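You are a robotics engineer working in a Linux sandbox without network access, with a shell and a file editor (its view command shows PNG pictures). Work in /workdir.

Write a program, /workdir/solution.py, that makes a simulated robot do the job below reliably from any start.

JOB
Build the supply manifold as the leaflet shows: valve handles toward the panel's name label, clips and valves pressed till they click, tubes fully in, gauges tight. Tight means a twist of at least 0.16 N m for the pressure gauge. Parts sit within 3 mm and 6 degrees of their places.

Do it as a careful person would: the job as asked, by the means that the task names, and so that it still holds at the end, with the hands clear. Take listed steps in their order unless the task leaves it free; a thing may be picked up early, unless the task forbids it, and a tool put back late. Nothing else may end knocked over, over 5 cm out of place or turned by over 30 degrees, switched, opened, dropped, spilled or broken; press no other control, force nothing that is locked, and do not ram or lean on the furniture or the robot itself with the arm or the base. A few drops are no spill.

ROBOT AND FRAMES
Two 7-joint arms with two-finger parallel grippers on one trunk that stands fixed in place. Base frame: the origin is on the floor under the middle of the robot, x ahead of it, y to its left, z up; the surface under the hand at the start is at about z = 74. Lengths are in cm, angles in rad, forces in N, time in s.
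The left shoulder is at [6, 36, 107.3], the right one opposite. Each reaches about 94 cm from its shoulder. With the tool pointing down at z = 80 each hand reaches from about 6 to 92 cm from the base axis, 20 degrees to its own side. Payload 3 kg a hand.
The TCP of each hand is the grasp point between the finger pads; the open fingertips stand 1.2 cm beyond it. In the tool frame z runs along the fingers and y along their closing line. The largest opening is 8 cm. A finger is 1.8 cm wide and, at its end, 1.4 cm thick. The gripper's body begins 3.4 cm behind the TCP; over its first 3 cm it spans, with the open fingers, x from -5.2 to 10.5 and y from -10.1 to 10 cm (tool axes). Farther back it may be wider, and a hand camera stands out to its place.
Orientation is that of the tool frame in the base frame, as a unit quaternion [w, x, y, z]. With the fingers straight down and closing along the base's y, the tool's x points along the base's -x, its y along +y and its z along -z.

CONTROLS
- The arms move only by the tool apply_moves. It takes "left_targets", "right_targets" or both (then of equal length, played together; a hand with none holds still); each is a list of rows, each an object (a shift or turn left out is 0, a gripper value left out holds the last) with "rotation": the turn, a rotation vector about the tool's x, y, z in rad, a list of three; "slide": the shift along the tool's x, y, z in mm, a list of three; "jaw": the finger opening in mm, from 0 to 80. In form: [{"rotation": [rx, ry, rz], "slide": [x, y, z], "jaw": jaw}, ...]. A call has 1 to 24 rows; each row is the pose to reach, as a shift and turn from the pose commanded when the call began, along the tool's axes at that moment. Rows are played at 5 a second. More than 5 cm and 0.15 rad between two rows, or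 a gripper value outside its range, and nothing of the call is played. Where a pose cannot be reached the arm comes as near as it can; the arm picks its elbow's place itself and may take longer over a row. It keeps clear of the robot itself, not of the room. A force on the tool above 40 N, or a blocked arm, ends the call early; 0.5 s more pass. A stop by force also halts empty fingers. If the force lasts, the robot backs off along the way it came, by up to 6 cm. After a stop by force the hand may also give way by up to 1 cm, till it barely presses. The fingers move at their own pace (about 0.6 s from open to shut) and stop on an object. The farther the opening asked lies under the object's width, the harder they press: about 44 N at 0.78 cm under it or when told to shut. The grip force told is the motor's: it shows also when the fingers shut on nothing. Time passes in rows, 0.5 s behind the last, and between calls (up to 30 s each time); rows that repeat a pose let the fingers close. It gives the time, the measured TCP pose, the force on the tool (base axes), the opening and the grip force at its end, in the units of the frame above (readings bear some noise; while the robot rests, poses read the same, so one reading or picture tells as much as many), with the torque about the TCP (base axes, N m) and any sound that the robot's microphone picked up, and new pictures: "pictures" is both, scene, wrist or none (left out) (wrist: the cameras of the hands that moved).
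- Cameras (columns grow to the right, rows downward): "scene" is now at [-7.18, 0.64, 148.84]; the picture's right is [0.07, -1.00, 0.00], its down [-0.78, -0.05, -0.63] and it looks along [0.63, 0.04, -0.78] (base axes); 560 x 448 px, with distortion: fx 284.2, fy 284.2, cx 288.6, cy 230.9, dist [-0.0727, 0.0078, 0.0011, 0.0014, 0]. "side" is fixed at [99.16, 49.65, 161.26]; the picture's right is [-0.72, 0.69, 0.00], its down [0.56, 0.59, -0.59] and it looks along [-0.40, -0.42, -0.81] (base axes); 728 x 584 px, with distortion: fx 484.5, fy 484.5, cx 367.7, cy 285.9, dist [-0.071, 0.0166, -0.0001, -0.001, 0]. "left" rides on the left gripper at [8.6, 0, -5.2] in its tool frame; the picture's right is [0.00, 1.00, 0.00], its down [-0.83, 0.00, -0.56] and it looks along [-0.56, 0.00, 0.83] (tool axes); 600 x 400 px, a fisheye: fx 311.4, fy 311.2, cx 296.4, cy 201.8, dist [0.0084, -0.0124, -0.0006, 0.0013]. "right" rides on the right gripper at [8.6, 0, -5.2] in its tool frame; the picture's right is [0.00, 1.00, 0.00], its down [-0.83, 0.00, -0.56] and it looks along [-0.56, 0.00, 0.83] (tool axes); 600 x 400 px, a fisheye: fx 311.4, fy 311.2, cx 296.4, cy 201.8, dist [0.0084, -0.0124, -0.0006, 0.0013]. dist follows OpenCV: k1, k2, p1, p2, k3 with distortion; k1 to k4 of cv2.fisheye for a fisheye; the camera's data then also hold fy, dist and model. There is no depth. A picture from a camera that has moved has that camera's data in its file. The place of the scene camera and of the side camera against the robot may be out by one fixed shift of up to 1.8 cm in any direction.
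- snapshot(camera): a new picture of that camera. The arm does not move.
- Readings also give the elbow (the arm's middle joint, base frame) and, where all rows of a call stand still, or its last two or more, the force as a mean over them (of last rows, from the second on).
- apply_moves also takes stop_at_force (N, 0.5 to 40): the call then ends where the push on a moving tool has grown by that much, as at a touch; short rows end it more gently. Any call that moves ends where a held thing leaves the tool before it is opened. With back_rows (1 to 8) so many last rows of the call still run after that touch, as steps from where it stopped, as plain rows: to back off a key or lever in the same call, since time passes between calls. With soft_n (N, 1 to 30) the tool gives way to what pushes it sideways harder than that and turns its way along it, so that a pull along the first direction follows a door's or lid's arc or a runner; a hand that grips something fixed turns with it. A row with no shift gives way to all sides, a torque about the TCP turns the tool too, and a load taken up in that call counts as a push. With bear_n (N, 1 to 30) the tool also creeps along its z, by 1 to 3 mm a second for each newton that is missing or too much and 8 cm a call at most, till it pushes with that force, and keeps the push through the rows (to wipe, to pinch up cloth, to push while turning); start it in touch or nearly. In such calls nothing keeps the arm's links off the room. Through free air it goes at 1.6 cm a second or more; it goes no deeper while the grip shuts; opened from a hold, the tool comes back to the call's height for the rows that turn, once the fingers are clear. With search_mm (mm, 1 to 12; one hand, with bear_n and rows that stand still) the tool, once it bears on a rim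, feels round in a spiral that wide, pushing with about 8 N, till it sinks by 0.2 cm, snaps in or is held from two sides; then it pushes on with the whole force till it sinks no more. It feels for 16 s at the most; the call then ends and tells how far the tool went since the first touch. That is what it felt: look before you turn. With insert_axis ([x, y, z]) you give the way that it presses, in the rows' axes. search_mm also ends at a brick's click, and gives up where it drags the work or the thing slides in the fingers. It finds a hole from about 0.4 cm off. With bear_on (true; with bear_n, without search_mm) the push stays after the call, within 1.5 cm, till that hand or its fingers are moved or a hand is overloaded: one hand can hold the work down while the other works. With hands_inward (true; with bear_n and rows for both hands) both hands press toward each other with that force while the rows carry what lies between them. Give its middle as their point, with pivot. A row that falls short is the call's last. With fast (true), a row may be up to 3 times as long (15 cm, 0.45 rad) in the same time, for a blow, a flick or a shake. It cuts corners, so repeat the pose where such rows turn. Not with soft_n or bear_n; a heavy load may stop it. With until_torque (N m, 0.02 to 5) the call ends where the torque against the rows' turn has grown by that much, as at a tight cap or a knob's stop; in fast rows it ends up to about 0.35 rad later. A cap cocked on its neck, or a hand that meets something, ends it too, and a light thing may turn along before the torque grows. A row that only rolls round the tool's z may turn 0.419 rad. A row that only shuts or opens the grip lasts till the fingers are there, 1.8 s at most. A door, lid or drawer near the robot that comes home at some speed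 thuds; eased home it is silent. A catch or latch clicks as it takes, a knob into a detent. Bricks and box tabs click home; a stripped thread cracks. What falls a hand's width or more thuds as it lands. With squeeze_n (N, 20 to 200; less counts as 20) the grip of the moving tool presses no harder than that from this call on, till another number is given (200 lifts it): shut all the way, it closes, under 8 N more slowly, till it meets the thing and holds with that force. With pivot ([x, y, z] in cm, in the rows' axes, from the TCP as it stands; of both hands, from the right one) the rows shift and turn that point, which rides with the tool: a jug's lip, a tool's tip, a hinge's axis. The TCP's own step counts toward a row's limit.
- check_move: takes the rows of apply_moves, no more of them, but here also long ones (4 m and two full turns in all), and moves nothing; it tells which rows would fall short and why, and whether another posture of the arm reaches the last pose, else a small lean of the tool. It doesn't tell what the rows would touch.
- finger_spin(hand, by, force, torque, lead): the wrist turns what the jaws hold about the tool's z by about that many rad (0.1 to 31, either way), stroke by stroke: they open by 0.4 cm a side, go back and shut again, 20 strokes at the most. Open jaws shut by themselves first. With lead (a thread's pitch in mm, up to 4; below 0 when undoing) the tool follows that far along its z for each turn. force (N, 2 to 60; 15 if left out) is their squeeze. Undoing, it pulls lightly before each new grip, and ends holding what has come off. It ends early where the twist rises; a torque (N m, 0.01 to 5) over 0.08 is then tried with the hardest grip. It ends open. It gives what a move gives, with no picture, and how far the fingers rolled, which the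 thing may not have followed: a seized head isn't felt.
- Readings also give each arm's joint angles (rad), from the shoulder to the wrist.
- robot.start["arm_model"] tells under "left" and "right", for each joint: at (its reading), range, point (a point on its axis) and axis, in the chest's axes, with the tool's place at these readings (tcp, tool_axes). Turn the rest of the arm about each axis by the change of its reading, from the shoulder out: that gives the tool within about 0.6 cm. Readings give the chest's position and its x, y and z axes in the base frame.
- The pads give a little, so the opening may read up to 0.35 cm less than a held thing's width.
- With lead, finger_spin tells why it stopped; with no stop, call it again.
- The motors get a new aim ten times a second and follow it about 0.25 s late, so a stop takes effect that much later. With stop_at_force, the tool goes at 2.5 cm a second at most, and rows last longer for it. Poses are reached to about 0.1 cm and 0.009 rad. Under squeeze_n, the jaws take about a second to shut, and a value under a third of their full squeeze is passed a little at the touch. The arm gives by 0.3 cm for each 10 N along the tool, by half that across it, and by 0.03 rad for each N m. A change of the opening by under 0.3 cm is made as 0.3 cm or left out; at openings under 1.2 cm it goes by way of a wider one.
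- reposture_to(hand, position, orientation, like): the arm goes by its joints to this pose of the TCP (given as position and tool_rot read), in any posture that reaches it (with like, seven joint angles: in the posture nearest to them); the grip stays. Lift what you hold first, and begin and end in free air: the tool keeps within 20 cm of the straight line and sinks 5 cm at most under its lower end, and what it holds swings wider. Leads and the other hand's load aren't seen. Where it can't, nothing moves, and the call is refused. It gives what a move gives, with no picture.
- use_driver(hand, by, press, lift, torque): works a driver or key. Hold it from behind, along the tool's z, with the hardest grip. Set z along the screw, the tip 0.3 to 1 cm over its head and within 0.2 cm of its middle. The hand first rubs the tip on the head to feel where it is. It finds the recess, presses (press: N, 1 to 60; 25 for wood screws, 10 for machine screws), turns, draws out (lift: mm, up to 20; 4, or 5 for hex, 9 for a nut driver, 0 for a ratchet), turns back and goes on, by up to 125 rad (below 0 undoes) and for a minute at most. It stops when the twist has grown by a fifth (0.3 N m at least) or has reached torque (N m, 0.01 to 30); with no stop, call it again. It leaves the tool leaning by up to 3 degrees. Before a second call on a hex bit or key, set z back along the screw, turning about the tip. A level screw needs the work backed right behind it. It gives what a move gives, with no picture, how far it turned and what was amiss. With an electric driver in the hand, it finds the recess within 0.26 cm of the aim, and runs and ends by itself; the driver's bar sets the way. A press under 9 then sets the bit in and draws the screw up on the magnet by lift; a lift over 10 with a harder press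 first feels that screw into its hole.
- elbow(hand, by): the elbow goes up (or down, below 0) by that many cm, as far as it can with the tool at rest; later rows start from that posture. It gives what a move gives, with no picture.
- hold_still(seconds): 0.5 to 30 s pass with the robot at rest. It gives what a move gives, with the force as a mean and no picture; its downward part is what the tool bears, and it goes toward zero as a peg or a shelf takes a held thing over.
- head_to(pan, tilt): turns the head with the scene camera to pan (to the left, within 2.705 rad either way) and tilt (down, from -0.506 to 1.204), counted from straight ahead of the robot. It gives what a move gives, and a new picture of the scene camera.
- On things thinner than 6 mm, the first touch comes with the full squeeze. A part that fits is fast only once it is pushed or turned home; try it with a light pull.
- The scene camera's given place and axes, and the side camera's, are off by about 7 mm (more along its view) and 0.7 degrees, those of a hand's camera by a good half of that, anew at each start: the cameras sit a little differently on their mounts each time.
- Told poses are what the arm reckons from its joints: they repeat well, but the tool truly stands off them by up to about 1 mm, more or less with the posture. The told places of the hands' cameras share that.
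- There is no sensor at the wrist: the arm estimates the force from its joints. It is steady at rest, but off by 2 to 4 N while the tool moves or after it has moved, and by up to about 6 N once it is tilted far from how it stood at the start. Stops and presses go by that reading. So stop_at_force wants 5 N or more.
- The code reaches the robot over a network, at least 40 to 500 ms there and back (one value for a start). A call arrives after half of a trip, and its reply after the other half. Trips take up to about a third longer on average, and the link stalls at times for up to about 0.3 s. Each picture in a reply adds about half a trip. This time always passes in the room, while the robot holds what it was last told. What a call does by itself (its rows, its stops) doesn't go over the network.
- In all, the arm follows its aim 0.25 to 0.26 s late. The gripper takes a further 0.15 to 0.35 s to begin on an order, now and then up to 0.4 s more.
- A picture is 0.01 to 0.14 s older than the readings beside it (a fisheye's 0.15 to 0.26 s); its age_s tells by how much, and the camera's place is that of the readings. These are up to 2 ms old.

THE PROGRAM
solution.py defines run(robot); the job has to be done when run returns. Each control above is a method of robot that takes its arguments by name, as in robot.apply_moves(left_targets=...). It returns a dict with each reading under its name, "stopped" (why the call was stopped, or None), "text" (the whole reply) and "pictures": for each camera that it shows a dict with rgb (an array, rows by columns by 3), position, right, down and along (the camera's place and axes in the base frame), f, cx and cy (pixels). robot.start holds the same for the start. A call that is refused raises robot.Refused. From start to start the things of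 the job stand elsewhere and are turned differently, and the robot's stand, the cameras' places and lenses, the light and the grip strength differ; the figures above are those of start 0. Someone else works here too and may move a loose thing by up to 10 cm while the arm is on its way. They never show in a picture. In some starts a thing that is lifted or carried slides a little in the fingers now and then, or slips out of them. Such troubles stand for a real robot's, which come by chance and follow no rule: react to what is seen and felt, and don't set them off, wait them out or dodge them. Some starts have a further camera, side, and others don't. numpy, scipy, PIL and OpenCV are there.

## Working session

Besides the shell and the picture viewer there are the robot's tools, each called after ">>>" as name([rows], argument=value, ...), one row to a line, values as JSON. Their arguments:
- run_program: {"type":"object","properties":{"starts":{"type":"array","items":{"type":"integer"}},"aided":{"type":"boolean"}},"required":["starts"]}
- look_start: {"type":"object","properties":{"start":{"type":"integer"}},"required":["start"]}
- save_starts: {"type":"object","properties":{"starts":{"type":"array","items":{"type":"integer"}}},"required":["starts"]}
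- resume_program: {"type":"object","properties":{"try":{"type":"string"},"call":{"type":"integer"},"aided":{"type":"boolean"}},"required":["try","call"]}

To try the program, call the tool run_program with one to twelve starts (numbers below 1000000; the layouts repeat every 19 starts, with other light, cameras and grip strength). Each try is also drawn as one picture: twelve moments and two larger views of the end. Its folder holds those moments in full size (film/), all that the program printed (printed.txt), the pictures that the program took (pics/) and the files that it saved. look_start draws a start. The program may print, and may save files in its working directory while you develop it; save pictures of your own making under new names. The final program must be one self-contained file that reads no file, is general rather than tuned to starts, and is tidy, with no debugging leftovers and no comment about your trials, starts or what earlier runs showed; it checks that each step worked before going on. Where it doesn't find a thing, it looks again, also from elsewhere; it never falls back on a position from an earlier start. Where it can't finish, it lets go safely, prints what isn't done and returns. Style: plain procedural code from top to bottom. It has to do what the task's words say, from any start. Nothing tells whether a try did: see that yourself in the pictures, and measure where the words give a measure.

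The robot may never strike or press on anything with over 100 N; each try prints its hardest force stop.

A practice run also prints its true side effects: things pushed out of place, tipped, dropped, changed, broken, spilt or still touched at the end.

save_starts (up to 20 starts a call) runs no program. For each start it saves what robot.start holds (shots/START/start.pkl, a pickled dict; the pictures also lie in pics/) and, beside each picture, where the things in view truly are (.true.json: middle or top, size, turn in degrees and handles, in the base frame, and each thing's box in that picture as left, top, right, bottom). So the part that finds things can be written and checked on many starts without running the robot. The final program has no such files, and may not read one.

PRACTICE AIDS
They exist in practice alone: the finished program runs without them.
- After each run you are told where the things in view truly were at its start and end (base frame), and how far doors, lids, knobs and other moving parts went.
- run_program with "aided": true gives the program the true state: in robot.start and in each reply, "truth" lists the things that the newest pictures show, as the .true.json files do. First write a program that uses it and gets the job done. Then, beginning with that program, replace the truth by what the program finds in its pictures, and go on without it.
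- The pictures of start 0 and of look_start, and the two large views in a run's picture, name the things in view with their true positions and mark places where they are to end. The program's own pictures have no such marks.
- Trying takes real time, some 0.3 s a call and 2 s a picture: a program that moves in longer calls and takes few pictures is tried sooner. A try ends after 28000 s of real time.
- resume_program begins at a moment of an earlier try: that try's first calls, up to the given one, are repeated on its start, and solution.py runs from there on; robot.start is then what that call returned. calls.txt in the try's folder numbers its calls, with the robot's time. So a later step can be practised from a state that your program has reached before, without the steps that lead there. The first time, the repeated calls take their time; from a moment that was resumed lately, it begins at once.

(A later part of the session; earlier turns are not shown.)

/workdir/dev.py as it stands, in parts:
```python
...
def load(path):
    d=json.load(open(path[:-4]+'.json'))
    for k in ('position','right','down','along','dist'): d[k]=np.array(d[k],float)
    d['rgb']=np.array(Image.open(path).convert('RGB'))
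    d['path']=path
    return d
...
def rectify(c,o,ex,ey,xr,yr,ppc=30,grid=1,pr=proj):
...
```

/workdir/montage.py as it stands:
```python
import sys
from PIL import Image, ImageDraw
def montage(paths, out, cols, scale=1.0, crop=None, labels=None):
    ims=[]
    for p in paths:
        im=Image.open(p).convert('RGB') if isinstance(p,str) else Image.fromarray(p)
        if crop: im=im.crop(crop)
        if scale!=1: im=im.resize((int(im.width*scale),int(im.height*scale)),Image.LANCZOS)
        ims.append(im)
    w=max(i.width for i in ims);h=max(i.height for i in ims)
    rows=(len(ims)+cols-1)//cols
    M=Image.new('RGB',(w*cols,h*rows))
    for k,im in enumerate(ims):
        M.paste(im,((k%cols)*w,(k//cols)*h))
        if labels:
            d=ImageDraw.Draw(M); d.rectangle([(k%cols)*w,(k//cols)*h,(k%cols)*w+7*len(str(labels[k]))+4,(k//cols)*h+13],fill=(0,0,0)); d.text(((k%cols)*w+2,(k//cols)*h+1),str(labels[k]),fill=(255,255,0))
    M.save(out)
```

```bash
cd /workdir; ls; wc -l src/*.py *.py; ls runs
```

```text
base.py
dev.py
e1.py
e2.py
kin_test.py
montage.py
mv.py
pics
runs
shots
solution.py
src
start0
t1.py
t2.py
v
  107 src/a_head.py
   74 src/b_kin.py
  116 src/c_shapes.py
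  209 src/d_move.py
   37 src/x_dev.py
   63 base.py
   43 dev.py
   46 e1.py
   25 e2.py
   33 kin_test.py
   17 montage.py
   14 mv.py
  568 solution.py
   19 t1.py
   12 t2.py
 1383 total
002_start4
003_start3
004_start3
005_start3
007_start3
008_start3
009_start3
010_start0
010_start12
010_start17
010_start7
```

```bash
cd /workdir; cat src/a_head.py src/b_kin.py src/c_shapes.py
```

```text
"""Builds the supply manifold with two arms and their hand cameras.

Lengths are in cm and angles in rad. A pose is a 4 x 4 matrix; most helpers also take stacks of them.
"""
import itertools
import math
from types import SimpleNamespace

import cv2
import numpy as np
from scipy import ndimage
from scipy.spatial.transform import Rotation

ARMS = ("left", "right")
OTHER = {"left": "right", "right": "left"}
SIDE = {"left": 1.0, "right": -1.0}
X, Y, Z = np.eye(3)

state = SimpleNamespace()


class Setback(Exception):
    """A step did not work out; the caller may look again and retry it."""


# ---------------------------------------------------------------- poses

def norm(v):
    return np.linalg.norm(v, axis=-1)


def unit(v):
    v = np.asarray(v, float)
    return v / np.maximum(norm(v), 1e-12)[..., None]


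def pose(position=(0, 0, 0), rotation=np.eye(3)):
    position, rotation = np.asarray(position, float), np.asarray(rotation, float)
    out = np.zeros(np.broadcast_shapes(position.shape[:-1], rotation.shape[:-2]) + (4, 4))
    out[..., :3, :3], out[..., :3, 3], out[..., 3, 3] = rotation, position, 1.0
    return out


def shift(x=0.0, y=0.0, z=0.0):
    return pose(np.stack(np.broadcast_arrays(x, y, z), -1))


def spin(vector):
    """The pose that turns by a rotation vector."""
    vector = np.asarray(vector, float)
    matrix = Rotation.from_rotvec(vector.reshape(-1, 3)).as_matrix()
    return pose(rotation=matrix.reshape(vector.shape + (3,)))


def turn(axis, angle):
    return spin(np.asarray(angle, float)[..., None] * axis)


def turn_vector(poses):
    vector = Rotation.from_matrix(poses[..., :3, :3].reshape(-1, 3, 3)).as_rotvec()
    return vector.reshape(poses.shape[:-2] + (3,))


def inverse(poses):
    back = np.swapaxes(poses[..., :3, :3], -1, -2)
    return pose(-(back @ poses[..., :3, 3:])[..., 0], back)


def place(poses, points):
    """Points (n, 3) carried by a pose, or by each of a stack of poses."""
    return np.asarray(points, float) @ np.swapaxes(poses[..., :3, :3], -1, -2) + poses[..., None, :3, 3]


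def frame(position, z_axis, x_hint):
    z_axis = unit(z_axis)
    y_axis = unit(np.cross(z_axis, x_hint))
    return pose(position, np.stack(np.broadcast_arrays(np.cross(y_axis, z_axis), y_axis, z_axis), -1))


def moved(poses, offset):
    """Poses shifted along the base's axes."""
    return pose(poses[..., :3, 3] + offset, poses[..., :3, :3])


def gap(first, second):
    """Distance and angle between poses."""
    step = inverse(first) @ second
    return norm(step[..., :3, 3]), norm(turn_vector(step))


def blend(first, second, shares):
    step = inverse(first) @ second
    shares = np.asarray(shares, float)[:, None]
    return first @ moved(spin(shares * turn_vector(step)), shares * step[:3, 3])


def combinations(*choices):
    """All products of one pose from each stack, in order."""
    out = np.eye(4)[None]
    for stack in choices:
        out = (out[:, None] @ np.reshape(stack, (1, -1, 4, 4))).reshape(-1, 4, 4)
    return out


DOWN = turn(Y, math.pi)


# ---------------------------------------------------------------- the arms' kinematics

def read_arm_model(arm):
    told = state.reply["arm_model"][arm]
    chest = pose(state.reply["chest position"], np.transpose(state.reply["chest axes"]))
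    axes = unit(np.array(told["axis"]) @ chest[:3, :3].T)
    cross = np.array([np.cross(np.eye(3), axis) for axis in axes])
    tool = chest @ frame(told["tcp"], told["tool_axes"][2], told["tool_axes"][0])
    return SimpleNamespace(at=np.array(told["at"]), limits=np.array(told["range"]), axes=axes, cross=cross,
                           points=place(chest, told["point"]), tool=tool)


def forward(arm, angles):
    """Tool poses, Jacobians and joint centres for a stack of joint angles."""
    model = state.model[arm]
    change = (angles - model.at)[..., None, None]
    turns = np.eye(3) + np.sin(change) * model.cross + (1 - np.cos(change)) * (model.cross @ model.cross)
    links = pose(model.points - (turns @ model.points[..., None])[..., 0], turns)
    for joint in range(1, 7):
        links[:, joint] = links[:, joint - 1] @ links[:, joint]
    axes = (links[..., :3, :3] @ model.axes[..., None])[..., 0]
    centres = (links[..., :3, :3] @ model.points[..., None])[..., 0] + links[..., :3, 3]
    tool = links[:, 6] @ model.tool
    jacobian = np.concatenate([np.cross(axes, tool[:, None, :3, 3] - centres) / 30, axes], -1)
    return tool, np.swapaxes(jacobian, 1, 2), centres


def track(arm, angles, goals, rounds, free=np.ones(7)):
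    """Least joint motion toward the goals, as the arm makes it. Gives the angles and what is missed."""
    for done in range(rounds + 1):
        tool, jacobian, _ = forward(arm, angles)
        error = np.concatenate([(goals[:, :3, 3] - tool[:, :3, 3]) / 30, turn_vector(goals @ inverse(tool))], 1)
        if done == rounds:
            return angles, norm(error) * 30
        jacobian = jacobian * free
        across = np.swapaxes(jacobian, 1, 2)
        step = (across @ np.linalg.solve(jacobian @ across + 2e-4 * np.eye(6), error[..., None]))[..., 0]
        angles = angles + step / np.maximum(1.0, np.abs(step).max(1, keepdims=True) / 0.5)


def joint_room(arm, angles):
    """How far the tightest joint is from its end; a stretched elbow counts as an end."""
    low, high = state.model[arm].limits.T
    return np.minimum(np.minimum(angles - low, high - angles).min(-1), angles[..., 3] - 0.62)


def posture(arm, goals):
    """Elbow-up joint angles for the goals, and their room to the joints' ends (below 0: out of reach)."""
    model = state.model[arm]
    ahead = goals[:, :3, 3] - 15 * goals[:, :3, 2] - model.points[0]
    angles = np.tile([0.0, 0.2, 0.0, 2.0, 0.0, 1.0, -0.8], (len(goals), 1))
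    angles[:, 0] = np.arctan2(ahead[:, 1], ahead[:, 0]) * model.axes[0, 2]
    tool = forward(arm, angles)[0]
    swing = np.cross(tool[:, :3, 2], goals[:, :3, 2])
    swing = unit(swing) * np.arctan2(norm(swing), (tool[:, :3, 2] * goals[:, :3, 2]).sum(1))[:, None]
    roll = turn_vector(inverse(spin(swing) @ tool) @ goals)[:, 2]
    angles[:, 6] += roll * np.sign(model.axes[6] @ model.tool[:3, 2])
    angles, missed = track(arm, angles, goals, 10, free=np.array([1, 1, 0, 1, 1, 1, 1.0]))
    middle = model.limits[6].mean()
    angles[:, 6] = (angles[:, 6] - middle + math.pi) % (2 * math.pi) - math.pi + middle
    return angles, np.where(missed < 0.05, joint_room(arm, angles), -1.0)


def follow(arm, start, paths):
    """Joint angles along a stack of tool paths, and each path's least room to the joints' ends."""
    angles = np.broadcast_to(start, (len(paths), 7))
    trail, room = [], np.full(len(paths), np.inf)
    for index in range(paths.shape[1]):
        angles, missed = track(arm, angles, paths[:, index], 2)
        room = np.minimum(room, np.where(missed < 0.3, joint_room(arm, angles), -1.0))
        trail.append(angles)
    return np.stack(trail, 1), room


# ---------------------------------------------------------------- shapes of the parts and of the hand

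TABLE = 74.0
BOARD = 0.9
ROW = {"red": 5.0, "blue": -3.8}
SADDLE, PIN = 12.1, 2.05
STUBS, NIPPLE = (-8.25, -2.75, 2.75), 8.25
HEADER_SEAT = 4.2


def box(centre, size, colour, turned=np.eye(4)):
    return SimpleNamespace(round=False, pose=shift(*centre) @ turned, half=np.array(size) / 2, colour=colour)


def rod(centre, radius, length, colour, turned=np.eye(4)):
    return SimpleNamespace(round=True, pose=shift(*centre) @ turned, colour=colour,
                           half=np.array([radius, radius, length / 2]))


def panel_shape(colour):
    solids = [box((0, 0, 0.9), (33, 19, 1.8), "wood"), box((0, -8.45, 1.8), (12.2, 1.4, 0.02), "white")]
    for colour, row in ROW.items():
        solids.append(box((0, row - 2.8, 1.8), (7, 1.5, 0.02), colour))
        for end in (-1, 1):
            solids.append(box((end * SADDLE, row, 2.25), (2.0, 5.5, 0.9), colour))
            solids.append(box((end * 14.4, row, 3.05), (0.5, 2.4, 2.5), colour))
            for side in (-1, 1):
                solids.append(rod((end * SADDLE, row + side * PIN, 4.2), 0.5, 3.0, colour))
                solids.append(rod((end * SADDLE, row + side * PIN, 6.2), 0.3, 1.0, "steel"))
    return solids


def header_shape(colour):
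    solids = [box((0, 0, 0), (27, 3, 3), "brass"), rod((NIPPLE, 0, 2.2), 0.5, 1.4, "brass")]
    solids += [box((end * 13.75, 0, 0), (0.5, 3, 3), colour) for end in (-1, 1)]
    for along in STUBS:
        solids += [rod((along, 0, 1.65), 1.1, 0.3, "brass"), rod((along, 0, 2.8), 0.75, 2.0, "copper")]
    return solids


def clip_shape(colour):
    return [box((0, 0, 0), (1.8, 5.8, 1.2), "black")]


def gauge_shape(colour):
    return [rod((0, 0, 1.05), 2.1, 2.1, "black"), rod((0, 0, 2.1), 1.85, 0.1, "white"),
            rod((0, 0, -1.1), 0.9, 2.2, "brass")]


def valve_shape(colour):
    return [rod((0, 0, 0), 1.3, 5.2, "brass"), rod((0, 0, 2.77), 1.2, 0.35, "black"),
            rod((0, 0, -2.77), 1.2, 0.35, "black"), rod((0, -1.7, 0), 0.35, 0.9, "brass", turn(X, math.pi / 2)),
            box((0, -2.4, 0), (0.9, 0.6, 3.5), colour)]


def tube_shape(colour):
    return [rod((0, 0, 0), 0.8, 7.5, colour)]


SHAPES = {"panel": panel_shape, "header": header_shape, "clip": clip_shape, "gauge": gauge_shape,
          "valve": valve_shape, "tube": tube_shape}

PALM = [box((0, 0, -4.9), (4.4, 20.6, 3.0), None), box((0, 0, -9.0), (6.0, 20.8, 5.2), None),
        box((-4.0, 0, -6.5), (2.5, 3.4, 4.0), None), box((9.3, 0, -6.4), (2.6, 2.6, 2.6), None, turn(Y, -0.6)),
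        box((5.6, 0, -8.0), (7.0, 1.0, 1.0), None, turn(Y, -0.4)), box((0, 0, -13.5), (6.4, 19, 4.4), None),
        rod((0, 0, -19), 4.6, 16, None)]


def finger_shape(opening):
    solids = []
    for side in (-1, 1):
        solids += [box((0, side * (opening / 2 + 0.73), 0.3), (1.8, 1.46, 1.8), None),
                   box((0, side * (opening / 2 + 1.4), -1.1), (2.0, 1.4, 1.0), None),
                   box((0, side * (opening / 2 + 1.7), -2.5), (2.1, 1.9, 1.8), None)]
    return solids


def surface(solids, spacing):
    """Points on the solids' surfaces, edges included."""
    points = []
    for solid in solids:
        ticks = [np.linspace(-half, half, 1 + math.ceil(2 * half / spacing)) for half in solid.half]
        if solid.round:
            rings = [(solid.half[0], z) for z in ticks[2]]
            rings += [(radius, end * solid.half[2]) for radius in ticks[0][:-1] if radius >= 0 for end in (-1, 1)]
            own = np.array([(radius * math.cos(angle), radius * math.sin(angle), z) for radius, z in rings
                            for angle in np.linspace(0, 2 * math.pi, 2 + int(7 * radius / spacing))[:-1]])
        else:
            own = np.stack(np.meshgrid(*ticks), -1).reshape(-1, 3)
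            own = own[(np.abs(own) > solid.half - 1e-9).any(1)]
        points.append(place(solid.pose, own))
    return np.concatenate(points)


def distance_to(solids, points):
    """Distance from points (..., 3) to the nearest solid; below 0 inside."""
    nearest = np.inf
    for solid in solids:
        own = (points - solid.pose[:3, 3]) @ solid.pose[:3, :3]
        if solid.round:
            beyond = np.stack([norm(own[..., :2]), np.abs(own[..., 2])], -1) - solid.half[1:]
        else:
            beyond = np.abs(own) - solid.half
        nearest = np.minimum(nearest, norm(np.maximum(beyond, 0)) + np.minimum(beyond.max(-1), 0))
    return nearest


def new_thing(kind, colour, where, solids=None):
    solids = solids or SHAPES[kind](colour)
    return SimpleNamespace(kind=kind, colour=colour, pose=where, solids=solids, fitted=False,
                           dense=surface(solids, 0.18), points=surface(solids, 0.5))


PALM_POINTS = np.concatenate([surface(PALM[:5], 0.8), surface(PALM[5:], 1.5)])
```

```bash
cd /workdir; cat src/d_move.py src/x_dev.py e2.py dev.py mv.py
```

```text
# ---------------------------------------------------------------- free space

CELL, CORNER, CELLS = 0.2, np.array([10.0, -90.0]), (600, 900)
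MARGINS = (0.1, 0.3, 0.6, 1.0, 2.0)


def cells_of(points):
    cells = ((points[..., :2] - CORNER) / CELL).astype(int)
    return np.clip(cells[..., 0], 0, CELLS[0] - 1), np.clip(cells[..., 1], 0, CELLS[1] - 1)


def disc(radius):
    span = np.arange(-math.ceil(radius), math.ceil(radius) + 1)
    return (np.hypot(span[:, None], span) <= radius + 0.01).astype(np.uint8)


def height_map(without=()):
    """The height of everything known to stand on the table."""
    heights = state.ground.copy()
    carried = [hold.thing for hold in state.holds.values()]
    for thing in state.things:
        if not any(thing is other for other in (*without, *carried)):
            points = place(thing.pose, thing.dense)
            np.maximum.at(heights, cells_of(points), points[:, 2].astype(np.float32))
    return heights


def obstacles(without=()):
    """Height maps, widened by each of the margins."""
    heights = height_map(without)
    return [cv2.dilate(heights, disc(margin / CELL)) for margin in MARGINS]


def room_around(maps, poses, points, above=1.0):
    """The widest margin that the points keep at each pose; `above` scales its upright part."""
    room = np.zeros(len(poses))
    for first in range(0, len(poses), 500):
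        there = place(poses[first:first + 500], points)
        rows, columns = cells_of(there)
        alive = np.arange(len(there))
        for margin, heights in zip(MARGINS, maps):
            alive = alive[(there[alive, :, 2] - heights[rows[alive], columns[alive]]).min(1) > above * margin + 0.05]
            room[first + alive] = margin
    return room


def link_balls(arm, angles):
    """Centres of balls along the upper arm, the forearm and the wrist."""
    centres = forward(arm, angles)[2]
    upper = [centres[:, 0] + share * (centres[:, 3] - centres[:, 0]) for share in (0.0, 0.5)]
    fore = [centres[:, 3] + share * (centres[:, 5] - centres[:, 3]) for share in np.linspace(0, 1, 6)]
    return np.stack(upper + fore + [centres[:, 6]], 1)


def links_clear(maps, arm, angles):
    under = unit([(math.cos(angle), math.sin(angle), -slope) for slope in (0.3, 1.2) for angle in range(6)] + [-Z])
    points = link_balls(arm, angles)[:, 2:8, None] + 7.5 * under
    return (points[..., 2] > maps[-1][cells_of(points)] + 1.0).all((1, 2))


def arms_apart(arm, angles, other_angles):
    """Rough distance between the arms, hands included."""
    def balls(which, at):
        hand = place(forward(which, at)[0], [(0, -6, -7), (0, 6, -7), (6, 0, -6), (0, 0, -2)])
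        return np.concatenate([link_balls(which, at), hand], 1)
    own, other = balls(arm, angles), balls(OTHER[arm], other_angles)
    radii = np.array([8.5] * 8 + [6.0] * 5)
    return (norm(own[:, :, None] - other[:, None]) - radii[:, None] - radii).min((1, 2))


# ---------------------------------------------------------------- moving

def tool_pose(arm):
    w, x, y, z = state.reply[f"{arm}_tool_rot"]
    return pose(state.reply[f"{arm}_position"], Rotation.from_quat([x, y, z, w]).as_matrix())


def joints(arm):
    return np.array(state.reply[f"{arm}_joint angles"])


def opening(arm):
    return state.reply[f"{arm}_opening"]


def command(control, **arguments):
    try:
        state.reply = getattr(state.robot, control)(**arguments)
    except state.robot.Refused as refusal:
        raise Setback(f"{control} was refused: {refusal}")
    return state.reply


def rows_for(arm, path, jaw=None):
    steps = inverse(tool_pose(arm)) @ path
    grip = {} if jaw is None else {"jaw": float(np.clip(jaw * 10, 0, 80))}
    return [{"rotation": rotation.tolist(), "slide": (step[:3, 3] * 10).tolist(), **grip}
            for step, rotation in zip(steps, turn_vector(steps))]


def play(arm, path, jaw=None, **options):
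    return command("apply_moves", **{f"{arm}_targets": rows_for(arm, np.asarray(path), jaw)}, **options)


def paced(corners, pace):
    """Poses through the corners, at most `pace` cm apart and with a like limit on their turn."""
    distances, angles = gap(corners[:-1], corners[1:])
    marks = np.concatenate([[0], np.cumsum(np.maximum(distances / pace, angles / min(0.125, pace * 0.05)) + 1e-6)])
    path = []
    for mark in np.linspace(0, marks[-1], 1 + math.ceil(marks[-1]))[1:]:
        leg = min(np.searchsorted(marks, mark) - 1, len(corners) - 2)
        path.append(blend(corners[leg], corners[leg + 1], [(mark - marks[leg]) / (marks[leg + 1] - marks[leg])])[0])


def glide(arm, corners, pace=2.0, jaw=None, **options):
    """Moves through the given poses and checks that the tool got there."""
    path = paced(np.concatenate([tool_pose(arm)[None], np.reshape(corners, (-1, 4, 4))]), pace)
    for leg in np.array_split(path, math.ceil(len(path) / 20)):
        reply = play(arm, np.concatenate([leg, leg[-1:]]), jaw, **options)
        distance, angle = gap(tool_pose(arm), leg[-1])
        if reply["stopped"] or distance > 0.6 or angle > 0.04:
            raise Setback(f"the {arm} hand did not get to its aim ({reply['stopped'] or 'it fell short'})")


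def set_jaws(arm, width, **options):
    play(arm, [tool_pose(arm)] * 5, width, **options)


def carried_points(arm):
    points = [PALM_POINTS[::3], surface(finger_shape(opening(arm)), 1.0)]
    if arm in state.holds:
        hold = state.holds[arm]
        points.append(place(inverse(hold.grasp), hold.thing.points[::2]))
    return np.concatenate(points)


def routes(arm, goal, goal_angles):
    """Ways to the goal, the plainest first: up, across with the wrist's natural turn, and down."""
    start, angles = tool_pose(arm), joints(arm)
    shares = np.linspace(0, 1, 25)[:, None]
    turning = forward(arm, angles + shares * (goal_angles - angles))[0]
    turning[0], turning[-1] = start, goal
    found = []
    for height, inward in itertools.product((0, 88, 93, 98, 104, 111), (0, 8, -10)):
        ends = [np.append(end[:2, 3], max(end[2, 3], height)) for end in (start, goal)]
        line = ends[0] + shares * (ends[1] - ends[0])
        line += inward * np.sin(math.pi * shares) * unit((state.model[arm].points[0] - line) * [1, 1, 0])
        across = pose(line, turning[:, :3, :3])
        legs = np.linspace(0, 1, 6)
        found.append(np.concatenate([blend(start, across[0], legs), across[1:-1], blend(across[-1], goal, legs)]))
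    found = np.array(found)
    return found[np.argsort(gap(found[:, :-1], found[:, 1:])[0].sum(1), kind="stable")]


def plan_travel(arm, goal, maps):
    angles, room = posture(arm, goal[None])
    if room[0] < 0.03:
        return None
    paths = routes(arm, goal, angles[0])
    trails, rooms = follow(arm, joints(arm), paths)
    points, other = carried_points(arm), joints(OTHER[arm])[None]
    for path, trail in zip(paths[rooms > 0.02], trails[rooms > 0.02]):
        fine = paced(path, 1.2)
        kept, apart = room_around(maps, fine, points), arms_apart(arm, trail, other)
        lifting = np.minimum(norm(fine[:, :2, 3] - path[0, :2, 3]) + gap(fine, path[0])[1] * 10,
                             norm(fine[:, :2, 3] - path[-1, :2, 3]) + gap(fine, path[-1])[1] * 10)
        if ((kept >= np.minimum(lifting - 0.2, 2.0)).all() and links_clear(maps, arm, trail).all()
                and apart.min() >= min(3.0, apart[0], apart[-1]) - 0.5):
            return path
    return None


def straighten_elbow(arm):
    """Gives the arm its elbow-up posture again, with the tool at rest."""
    here = tool_pose(arm)
    angles, room = posture(arm, here[None])
    if room[0] > 0.03 and 0.35 < np.abs(angles[0] - joints(arm)).max() < 2.5:
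        x, y, z, w = Rotation.from_matrix(here[:3, :3]).as_quat().tolist()
        command("reposture_to", hand=arm, position=here[:3, 3].tolist(), orientation=[w, x, y, z],
                like=angles[0].tolist())


def rest_pose(arm):
    return shift(38, SIDE[arm] * 50, 110) @ DOWN


def travel(arm, goal, jaw=None):
    """Takes the hand through free air to the goal; the other hand makes way if need be."""
    maps = obstacles()
    path = plan_travel(arm, goal, maps)
    if path is None and gap(tool_pose(OTHER[arm]), rest_pose(OTHER[arm]))[0] > 2:
        aside = plan_travel(OTHER[arm], rest_pose(OTHER[arm]), maps)
        if aside is not None:
            glide(OTHER[arm], aside, 4.0)
            path = plan_travel(arm, goal, maps)
    for height in (100, 110):
        if path is None:
            between = shift(52, SIDE[arm] * 22, height) @ DOWN
            detour = plan_travel(arm, between, maps)
            if detour is not None:
                glide(arm, detour, 4.0)
                straighten_elbow(arm)
                path = plan_travel(arm, goal, maps)
    if path is None:
        raise Setback(f"no clear way for the {arm} hand")
    glide(arm, path, 3.0 if arm in state.holds else 4.0, jaw)


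# ---- dev helpers
import pickle, time
CAMERA = frame((8.6, 0, -5.2), (-0.563, 0, 0.8265), Y)
LOG=[]
def dev_init(robot):
    state.robot, state.reply = robot, robot.start
    state.model = {arm: read_arm_model(arm) for arm in ARMS}
    state.holds = {}; state.things=[]
    state.ground = np.full(CELLS, TABLE, np.float32)
    state.shots=[]
def truth(name,k=0):
    t=[t for t in state.robot.start['truth'] if name in t['name']][k]
    return np.array(t['centre']), math.radians(t['yaw'])
def rough_world(top=82.6):
    c,_=truth('panel')
    xs=CORNER[0]+CELL*np.arange(CELLS[0])
    state.ground[:]=top
    ys=CORNER[1]+CELL*np.arange(CELLS[1])
    x0=max(t['centre'][0] for t in state.robot.start['truth'] if 'header' in t['name'] or 'panel' in t['name'])+12
    state.ground[:,np.abs(ys-c[1])<26]=np.clip(TABLE+(xs-x0)*1.8,top,104)[:,None]
def view_pose(target,dist,az,tilt):
    R=turn(Z,az)@turn(Y,0.598-tilt)@DOWN
    C=R@CAMERA
    return moved(R,np.array(target,float)-C[:3,2]*dist-C[:3,3])
def shot(arm,tag=None):
    r=state.robot.snapshot(camera=arm)
    p=r['pictures'][arm]
    p={k:v for k,v in p.items() if k!='rgb'}; state.shots.append(dict(p,arm=arm,tag=tag,tool={a:tool_pose(a) for a in ARMS},q={a:joints(a) for a in ARMS},opening={a:opening(a) for a in ARMS}))
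def dev_look(arm,target,dist,az,tilt,tag=None):
    T=view_pose(target,dist,az,tilt)
    if room_around(obstacles(),T[None],carried_points(arm))[0]<0.3 or posture(arm,T[None])[1][0]<0.05:
        print('skip',arm,target,dist,az,tilt); return
    try:
        travel(arm,T); shot(arm,tag)
    except Setback as e: print(e,arm,target,dist,az,tilt)
def dev_save():
    pickle.dump(state.shots,open('shots.pkl','wb'))
def run(robot):
    dev_init(robot)
    state.ground[:]=83; state.ground[int((64-10)/CELL):]=103
    for arm in ARMS:
        T=tool_pose(arm); glide(arm,moved(T,Z*max(0,108-T[2,3])),4.0)
    for arm in ARMS: travel(arm,rest_pose(arm))
    for arm in ARMS:
        s=SIDE[arm]
        for x,y,lean in ((42,34,0.25),(62,36,0.2),(60,8,0.2),(44,6,0.1)):
            travel(arm,shift(x,s*y,109)@turn(Y,lean)@DOWN); shot(arm,'high')
        travel(arm,rest_pose(arm))
    rough_world()
    c,_=truth('panel')
    for arm in ARMS:
        s=SIDE[arm]
        for az in (1.2,0,-1.5,-2.9):
            dev_look(arm,(c[0]-2,c[1]+2*s,76),30,az*s,0.5,'panel')
        col='red' if arm=='left' else 'blue'
        b=truth(col+' tube',1)[0]+np.array([3.5,s*2,0])
        for az in (-3.0,-2.0,-1.0,0,1.0,2.1-2*math.pi):
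            dev_look(arm,(b[0],b[1],76),32,az*s,0.55,'ring')
        for dx,dy in ((-13,0),(0,-8),(14,0)):
            dev_look(arm,(b[0]+dx,b[1]+s*dy,76),29,0,0.2,'top')
        travel(arm,rest_pose(arm))
    dev_save()
import json,glob,os,pickle
import numpy as np, cv2
from PIL import Image
from scipy.spatial.transform import Rotation as Rot
from montage import montage
def rundir(n): return sorted(glob.glob(f'/workdir/runs/{n:03d}_*'))[0]
def load(path):
    d=json.load(open(path[:-4]+'.json'))
    for k in ('position','right','down','along','dist'): d[k]=np.array(d[k],float)
    d['rgb']=np.array(Image.open(path).convert('RGB'))
    d['path']=path
    return d
def lp(n,name): return load(glob.glob(f'{rundir(n)}/pics/{name}*.png')[0])
def proj(c,P):
    R=np.array([c['right'],c['down'],c['along']])
    Q=(np.asarray(P,float)-c['position'])@R.T
    x,y,z=Q[...,0],Q[...,1],Q[...,2]
    k=c['dist']
    if c['model']=='fisheye':
        r=np.hypot(x,y)+1e-12; t=np.arctan2(r,z); t2=t*t
        s=t*(1+t2*(k[0]+t2*(k[1]+t2*(k[2]+t2*k[3]))))/r
        return np.stack([c['cx']+c['f']*s*x,c['cy']+c['fy']*s*y],-1)
    x=x/z;y=y/z;r2=x*x+y*y
    s=1+r2*(k[0]+r2*(k[1]+r2*k[4]))
    return np.stack([c['cx']+c['f']*(x*s+2*k[2]*x*y+k[3]*(r2+2*x*x)),c['cy']+c['fy']*(y*s+k[2]*(r2+2*y*y)+2*k[3]*x*y)],-1)
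def rectify(c,o,ex,ey,xr,yr,ppc=30,grid=1,pr=proj):
    o,ex,ey=map(lambda v:np.array(v,float),(o,ex,ey))
    xs=np.arange(xr[0],xr[1],1/ppc);ys=np.arange(yr[1],yr[0],-1/ppc)
    P=o+xs[None,:,None]*ex+ys[:,None,None]*ey
    uv=pr(c,P).astype(np.float32)
    im=cv2.remap(c['rgb'],uv[...,0],uv[...,1],cv2.INTER_CUBIC)
    if grid:
        ov=im.copy()
        for x in np.arange(np.ceil(xr[0]/grid)*grid,xr[1],grid):
            u=int(round((x-xr[0])*ppc)); cv2.line(ov,(u,0),(u,im.shape[0]),(0,255,255) if x%5 else (255,0,255),1)
        for y in np.arange(np.ceil(yr[0]/grid)*grid,yr[1],grid):
            v=int(round((yr[1]-y)*ppc)); cv2.line(ov,(0,v),(im.shape[1],v),(0,255,255) if y%5 else (255,0,255),1)
        im=cv2.addWeighted(im,0.7,ov,0.3,0)
        for x in np.arange(np.ceil(xr[0]/grid)*grid,xr[1],grid*(2 if ppc*grid<30 else 1)):
            cv2.putText(im,f'{x:g}',(int((x-xr[0])*ppc)-6,12),0,0.4,(255,255,0),1)
        for y in np.arange(np.ceil(yr[0]/grid)*grid,yr[1],grid*(2 if ppc*grid<30 else 1)):
            cv2.putText(im,f'{y:g}',(2,int((yr[1]-y)*ppc)+4),0,0.4,(255,255,0),1)
    return im
import sys,glob,os
from montage import *
import numpy as np
# usage: mv.py run cols scale nums...
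run=glob.glob(f'runs/{int(sys.argv[1]):03d}_*')[0]
cols=int(sys.argv[2]); sc=float(sys.argv[3])
fs=[]
for a in sys.argv[4:]:
    if '-' in a:
        lo,hi=map(int,a.split('-'))
        for k in range(lo,hi+1): fs+=[f for f in sorted(glob.glob(f'{run}/pics/{k:03d}_*.png')) if 'side' not in f and 'scene' not in f]
    else: fs+=sorted(glob.glob(f'{run}/pics/{a}*.png'))
ims=[np.array(Image.open(f).convert('RGB'))[::-1,::-1].copy() if ('left' in f or 'right' in f) else np.array(Image.open(f).convert('RGB')) for f in fs]
montage(ims,'v/a.png',cols,sc,labels=[os.path.basename(f) for f in fs])
```

```bash
cd /workdir; ls runs/010_start7 runs/010_start7/film; tail -20 runs/010_start7/printed.txt; tail -8 runs/010_start7/calls.txt
```

```text
runs/010_start7:
calls.txt
film
film.png
pics
printed.txt
solution.py

runs/010_start7/film:
00_0s.png
01_5s.png
02_12s.png
03_17s.png
04_22s.png
05_27s.png
06_41s.png
07_48s.png
08_54s.png
09_60s.png
10_66s.png
11_66s.png
skip left (np.float64(70.0), np.float64(-10.6), 76) 30 1.2 0.5
skip left (np.float64(70.0), np.float64(-10.6), 76) 30 -2.9 0.5
skip left (np.float64(66.2), np.float64(20.4), 76) 32 -4.183185307179587 0.55
skip left (np.float64(80.2), np.float64(20.4), 76) 29 0 0.2
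Traceback (most recent call last):
  File "solution.py", line 567, in run
    travel(arm,rest_pose(arm))
    ~~~~~~^^^^^^^^^^^^^^^^^^^^
  File "solution.py", line 504, in travel
    glide(arm, path, 3.0 if arm in state.holds else 4.0, jaw)
    ~~~~~^^^^^^^^^^^^^^^^^^^^^^^^^^^^^^^^^^^^^^^^^^^^^^^^^^^^
  File "solution.py", line 420, in glide
    raise Setback(f"the {arm} hand did not get to its aim ({reply['stopped'] or 'it fell short'})")
<run_path>.Setback: the left hand did not get to its aim (stopped in row 14 (left hand): the force on the tool passed its limit at 40 N (the readings are from after the stop); the commanded pose is now the measured one)
34 54.0 s snapshot
35 56.8 s apply_moves
36 56.9 s snapshot
37 59.7 s apply_moves
38 59.9 s snapshot
39 61.7 s apply_moves
40 61.8 s snapshot
41 65.5 s apply_moves
```

View /workdir/runs/010_start7/film.png

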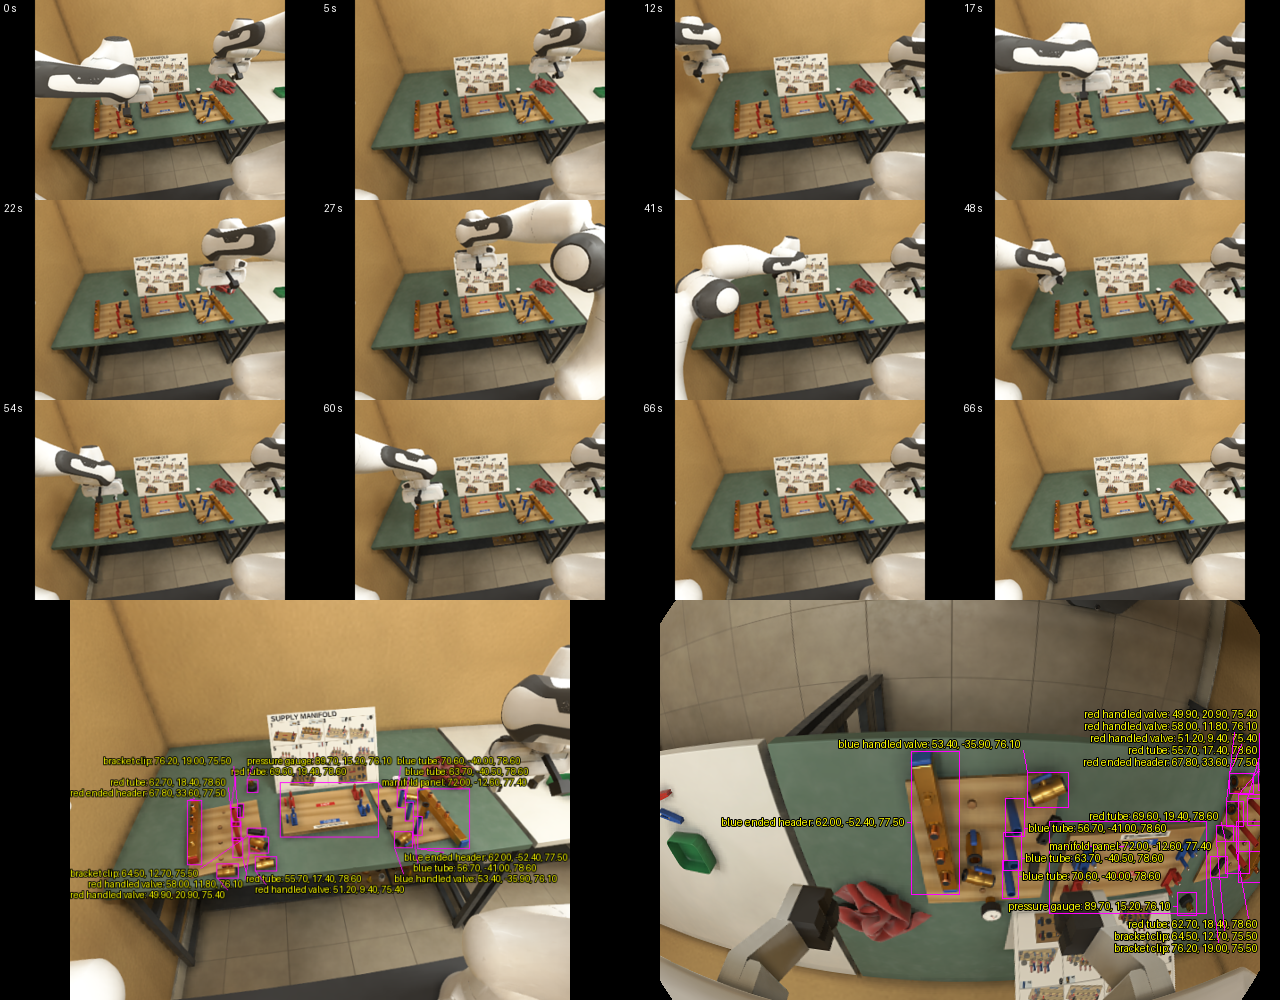

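```bash
cd /workdir; ls runs/010_start7/pics | head -60; cat runs/010_start7/calls.txt | head -8; python3 -c "
from PIL import Image
im=Image.open('runs/010_start7/film/11_66s.png'); print(im.size)"; cat runs/010_start7/pics/000_scene.json; ls shots/7 shots/7/pics
```

```text
000_left.json
000_left.png
000_right.json
000_right.png
000_scene.json
000_scene.png
000_side.json
000_side.png
007_left.json
007_left.png
010_left.json
010_left.png
012_left.json
012_left.png
014_left.json
014_left.png
019_right.json
019_right.png
021_right.json
021_right.png
024_right.json
024_right.png
026_right.json
026_right.png
030_left.json
030_left.png
033_left.json
033_left.png
035_left.json
035_left.png
038_left.json
038_left.png
040_left.json
040_left.png
043_left.json
043_left.png
045_left.json
045_left.png
048_left.json
048_left.png
050_left.json
050_left.png
1 1.1 s apply_moves
2 2.1 s apply_moves
3 5.5 s apply_moves
4 7.5 s apply_moves
5 9.6 s apply_moves
6 9.7 s snapshot
7 12.1 s apply_moves
8 12.2 s snapshot
(640, 400)
{"position": [-6.33, -1.39, 150.15], "right": [-0.1361, -0.9907, 0.0], "down": [-0.6798, 0.0934, -0.7274], "along": [0.7207, -0.099, -0.6862], "f": 326.1, "cx": 288.6, "cy": 230.9, "fy": 326.1, "dist": [-0.0727, 0.0078, 0.0011, 0.0014, 0], "model": "radial", "age_s": 0.023}shots/7:
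pics
start.pkl

shots/7/pics:
000_left.json
000_left.png
000_left.true.json
000_right.json
000_right.png
000_right.true.json
000_scene.json
000_scene.png
000_scene.true.json
000_side.json
000_side.png
000_side.true.json
```

View /workdir/runs/010_start7/film/11_66s.png

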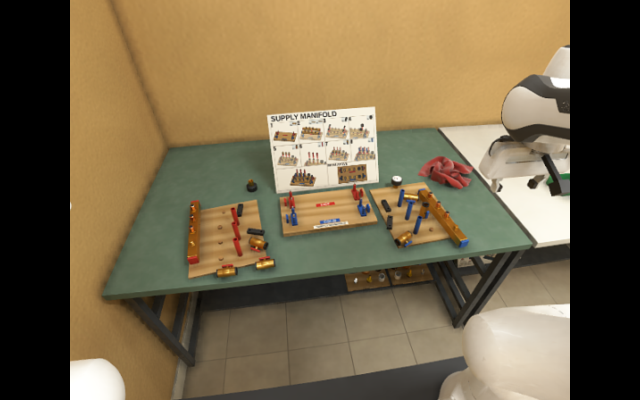

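```bash
cd /workdir; cat montage.py; cat > t3.py <<'E'
from dev import *
import sys
ims=[];labs=[]
for n in map(int,sys.argv[1:]):
    c=load(f'shots/{n}/pics/000_scene.png')
    im=rectify(c,(0,0,74),(0,-1,0),(1,0,0),(-100,100),(10,130),ppc=3.1,grid=10)
    ims.append(im);labs.append(str(n))
montage(ims,'v/a.png',3,1.0,labels=labs)
E
python3 t3.py 0 1 2 3 4 5 6 7 8
```

```text
import sys
from PIL import Image, ImageDraw
def montage(paths, out, cols, scale=1.0, crop=None, labels=None):
    ims=[]
    for p in paths:
        im=Image.open(p).convert('RGB') if isinstance(p,str) else Image.fromarray(p)
        if crop: im=im.crop(crop)
        if scale!=1: im=im.resize((int(im.width*scale),int(im.height*scale)),Image.LANCZOS)
        ims.append(im)
    w=max(i.width for i in ims);h=max(i.height for i in ims)
    rows=(len(ims)+cols-1)//cols
    M=Image.new('RGB',(w*cols,h*rows))
    for k,im in enumerate(ims):
        M.paste(im,((k%cols)*w,(k//cols)*h))
        if labels:
            d=ImageDraw.Draw(M); d.rectangle([(k%cols)*w,(k//cols)*h,(k%cols)*w+7*len(str(labels[k]))+4,(k//cols)*h+13],fill=(0,0,0)); d.text(((k%cols)*w+2,(k//cols)*h+1),str(labels[k]),fill=(255,255,0))
    M.save(out)
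```

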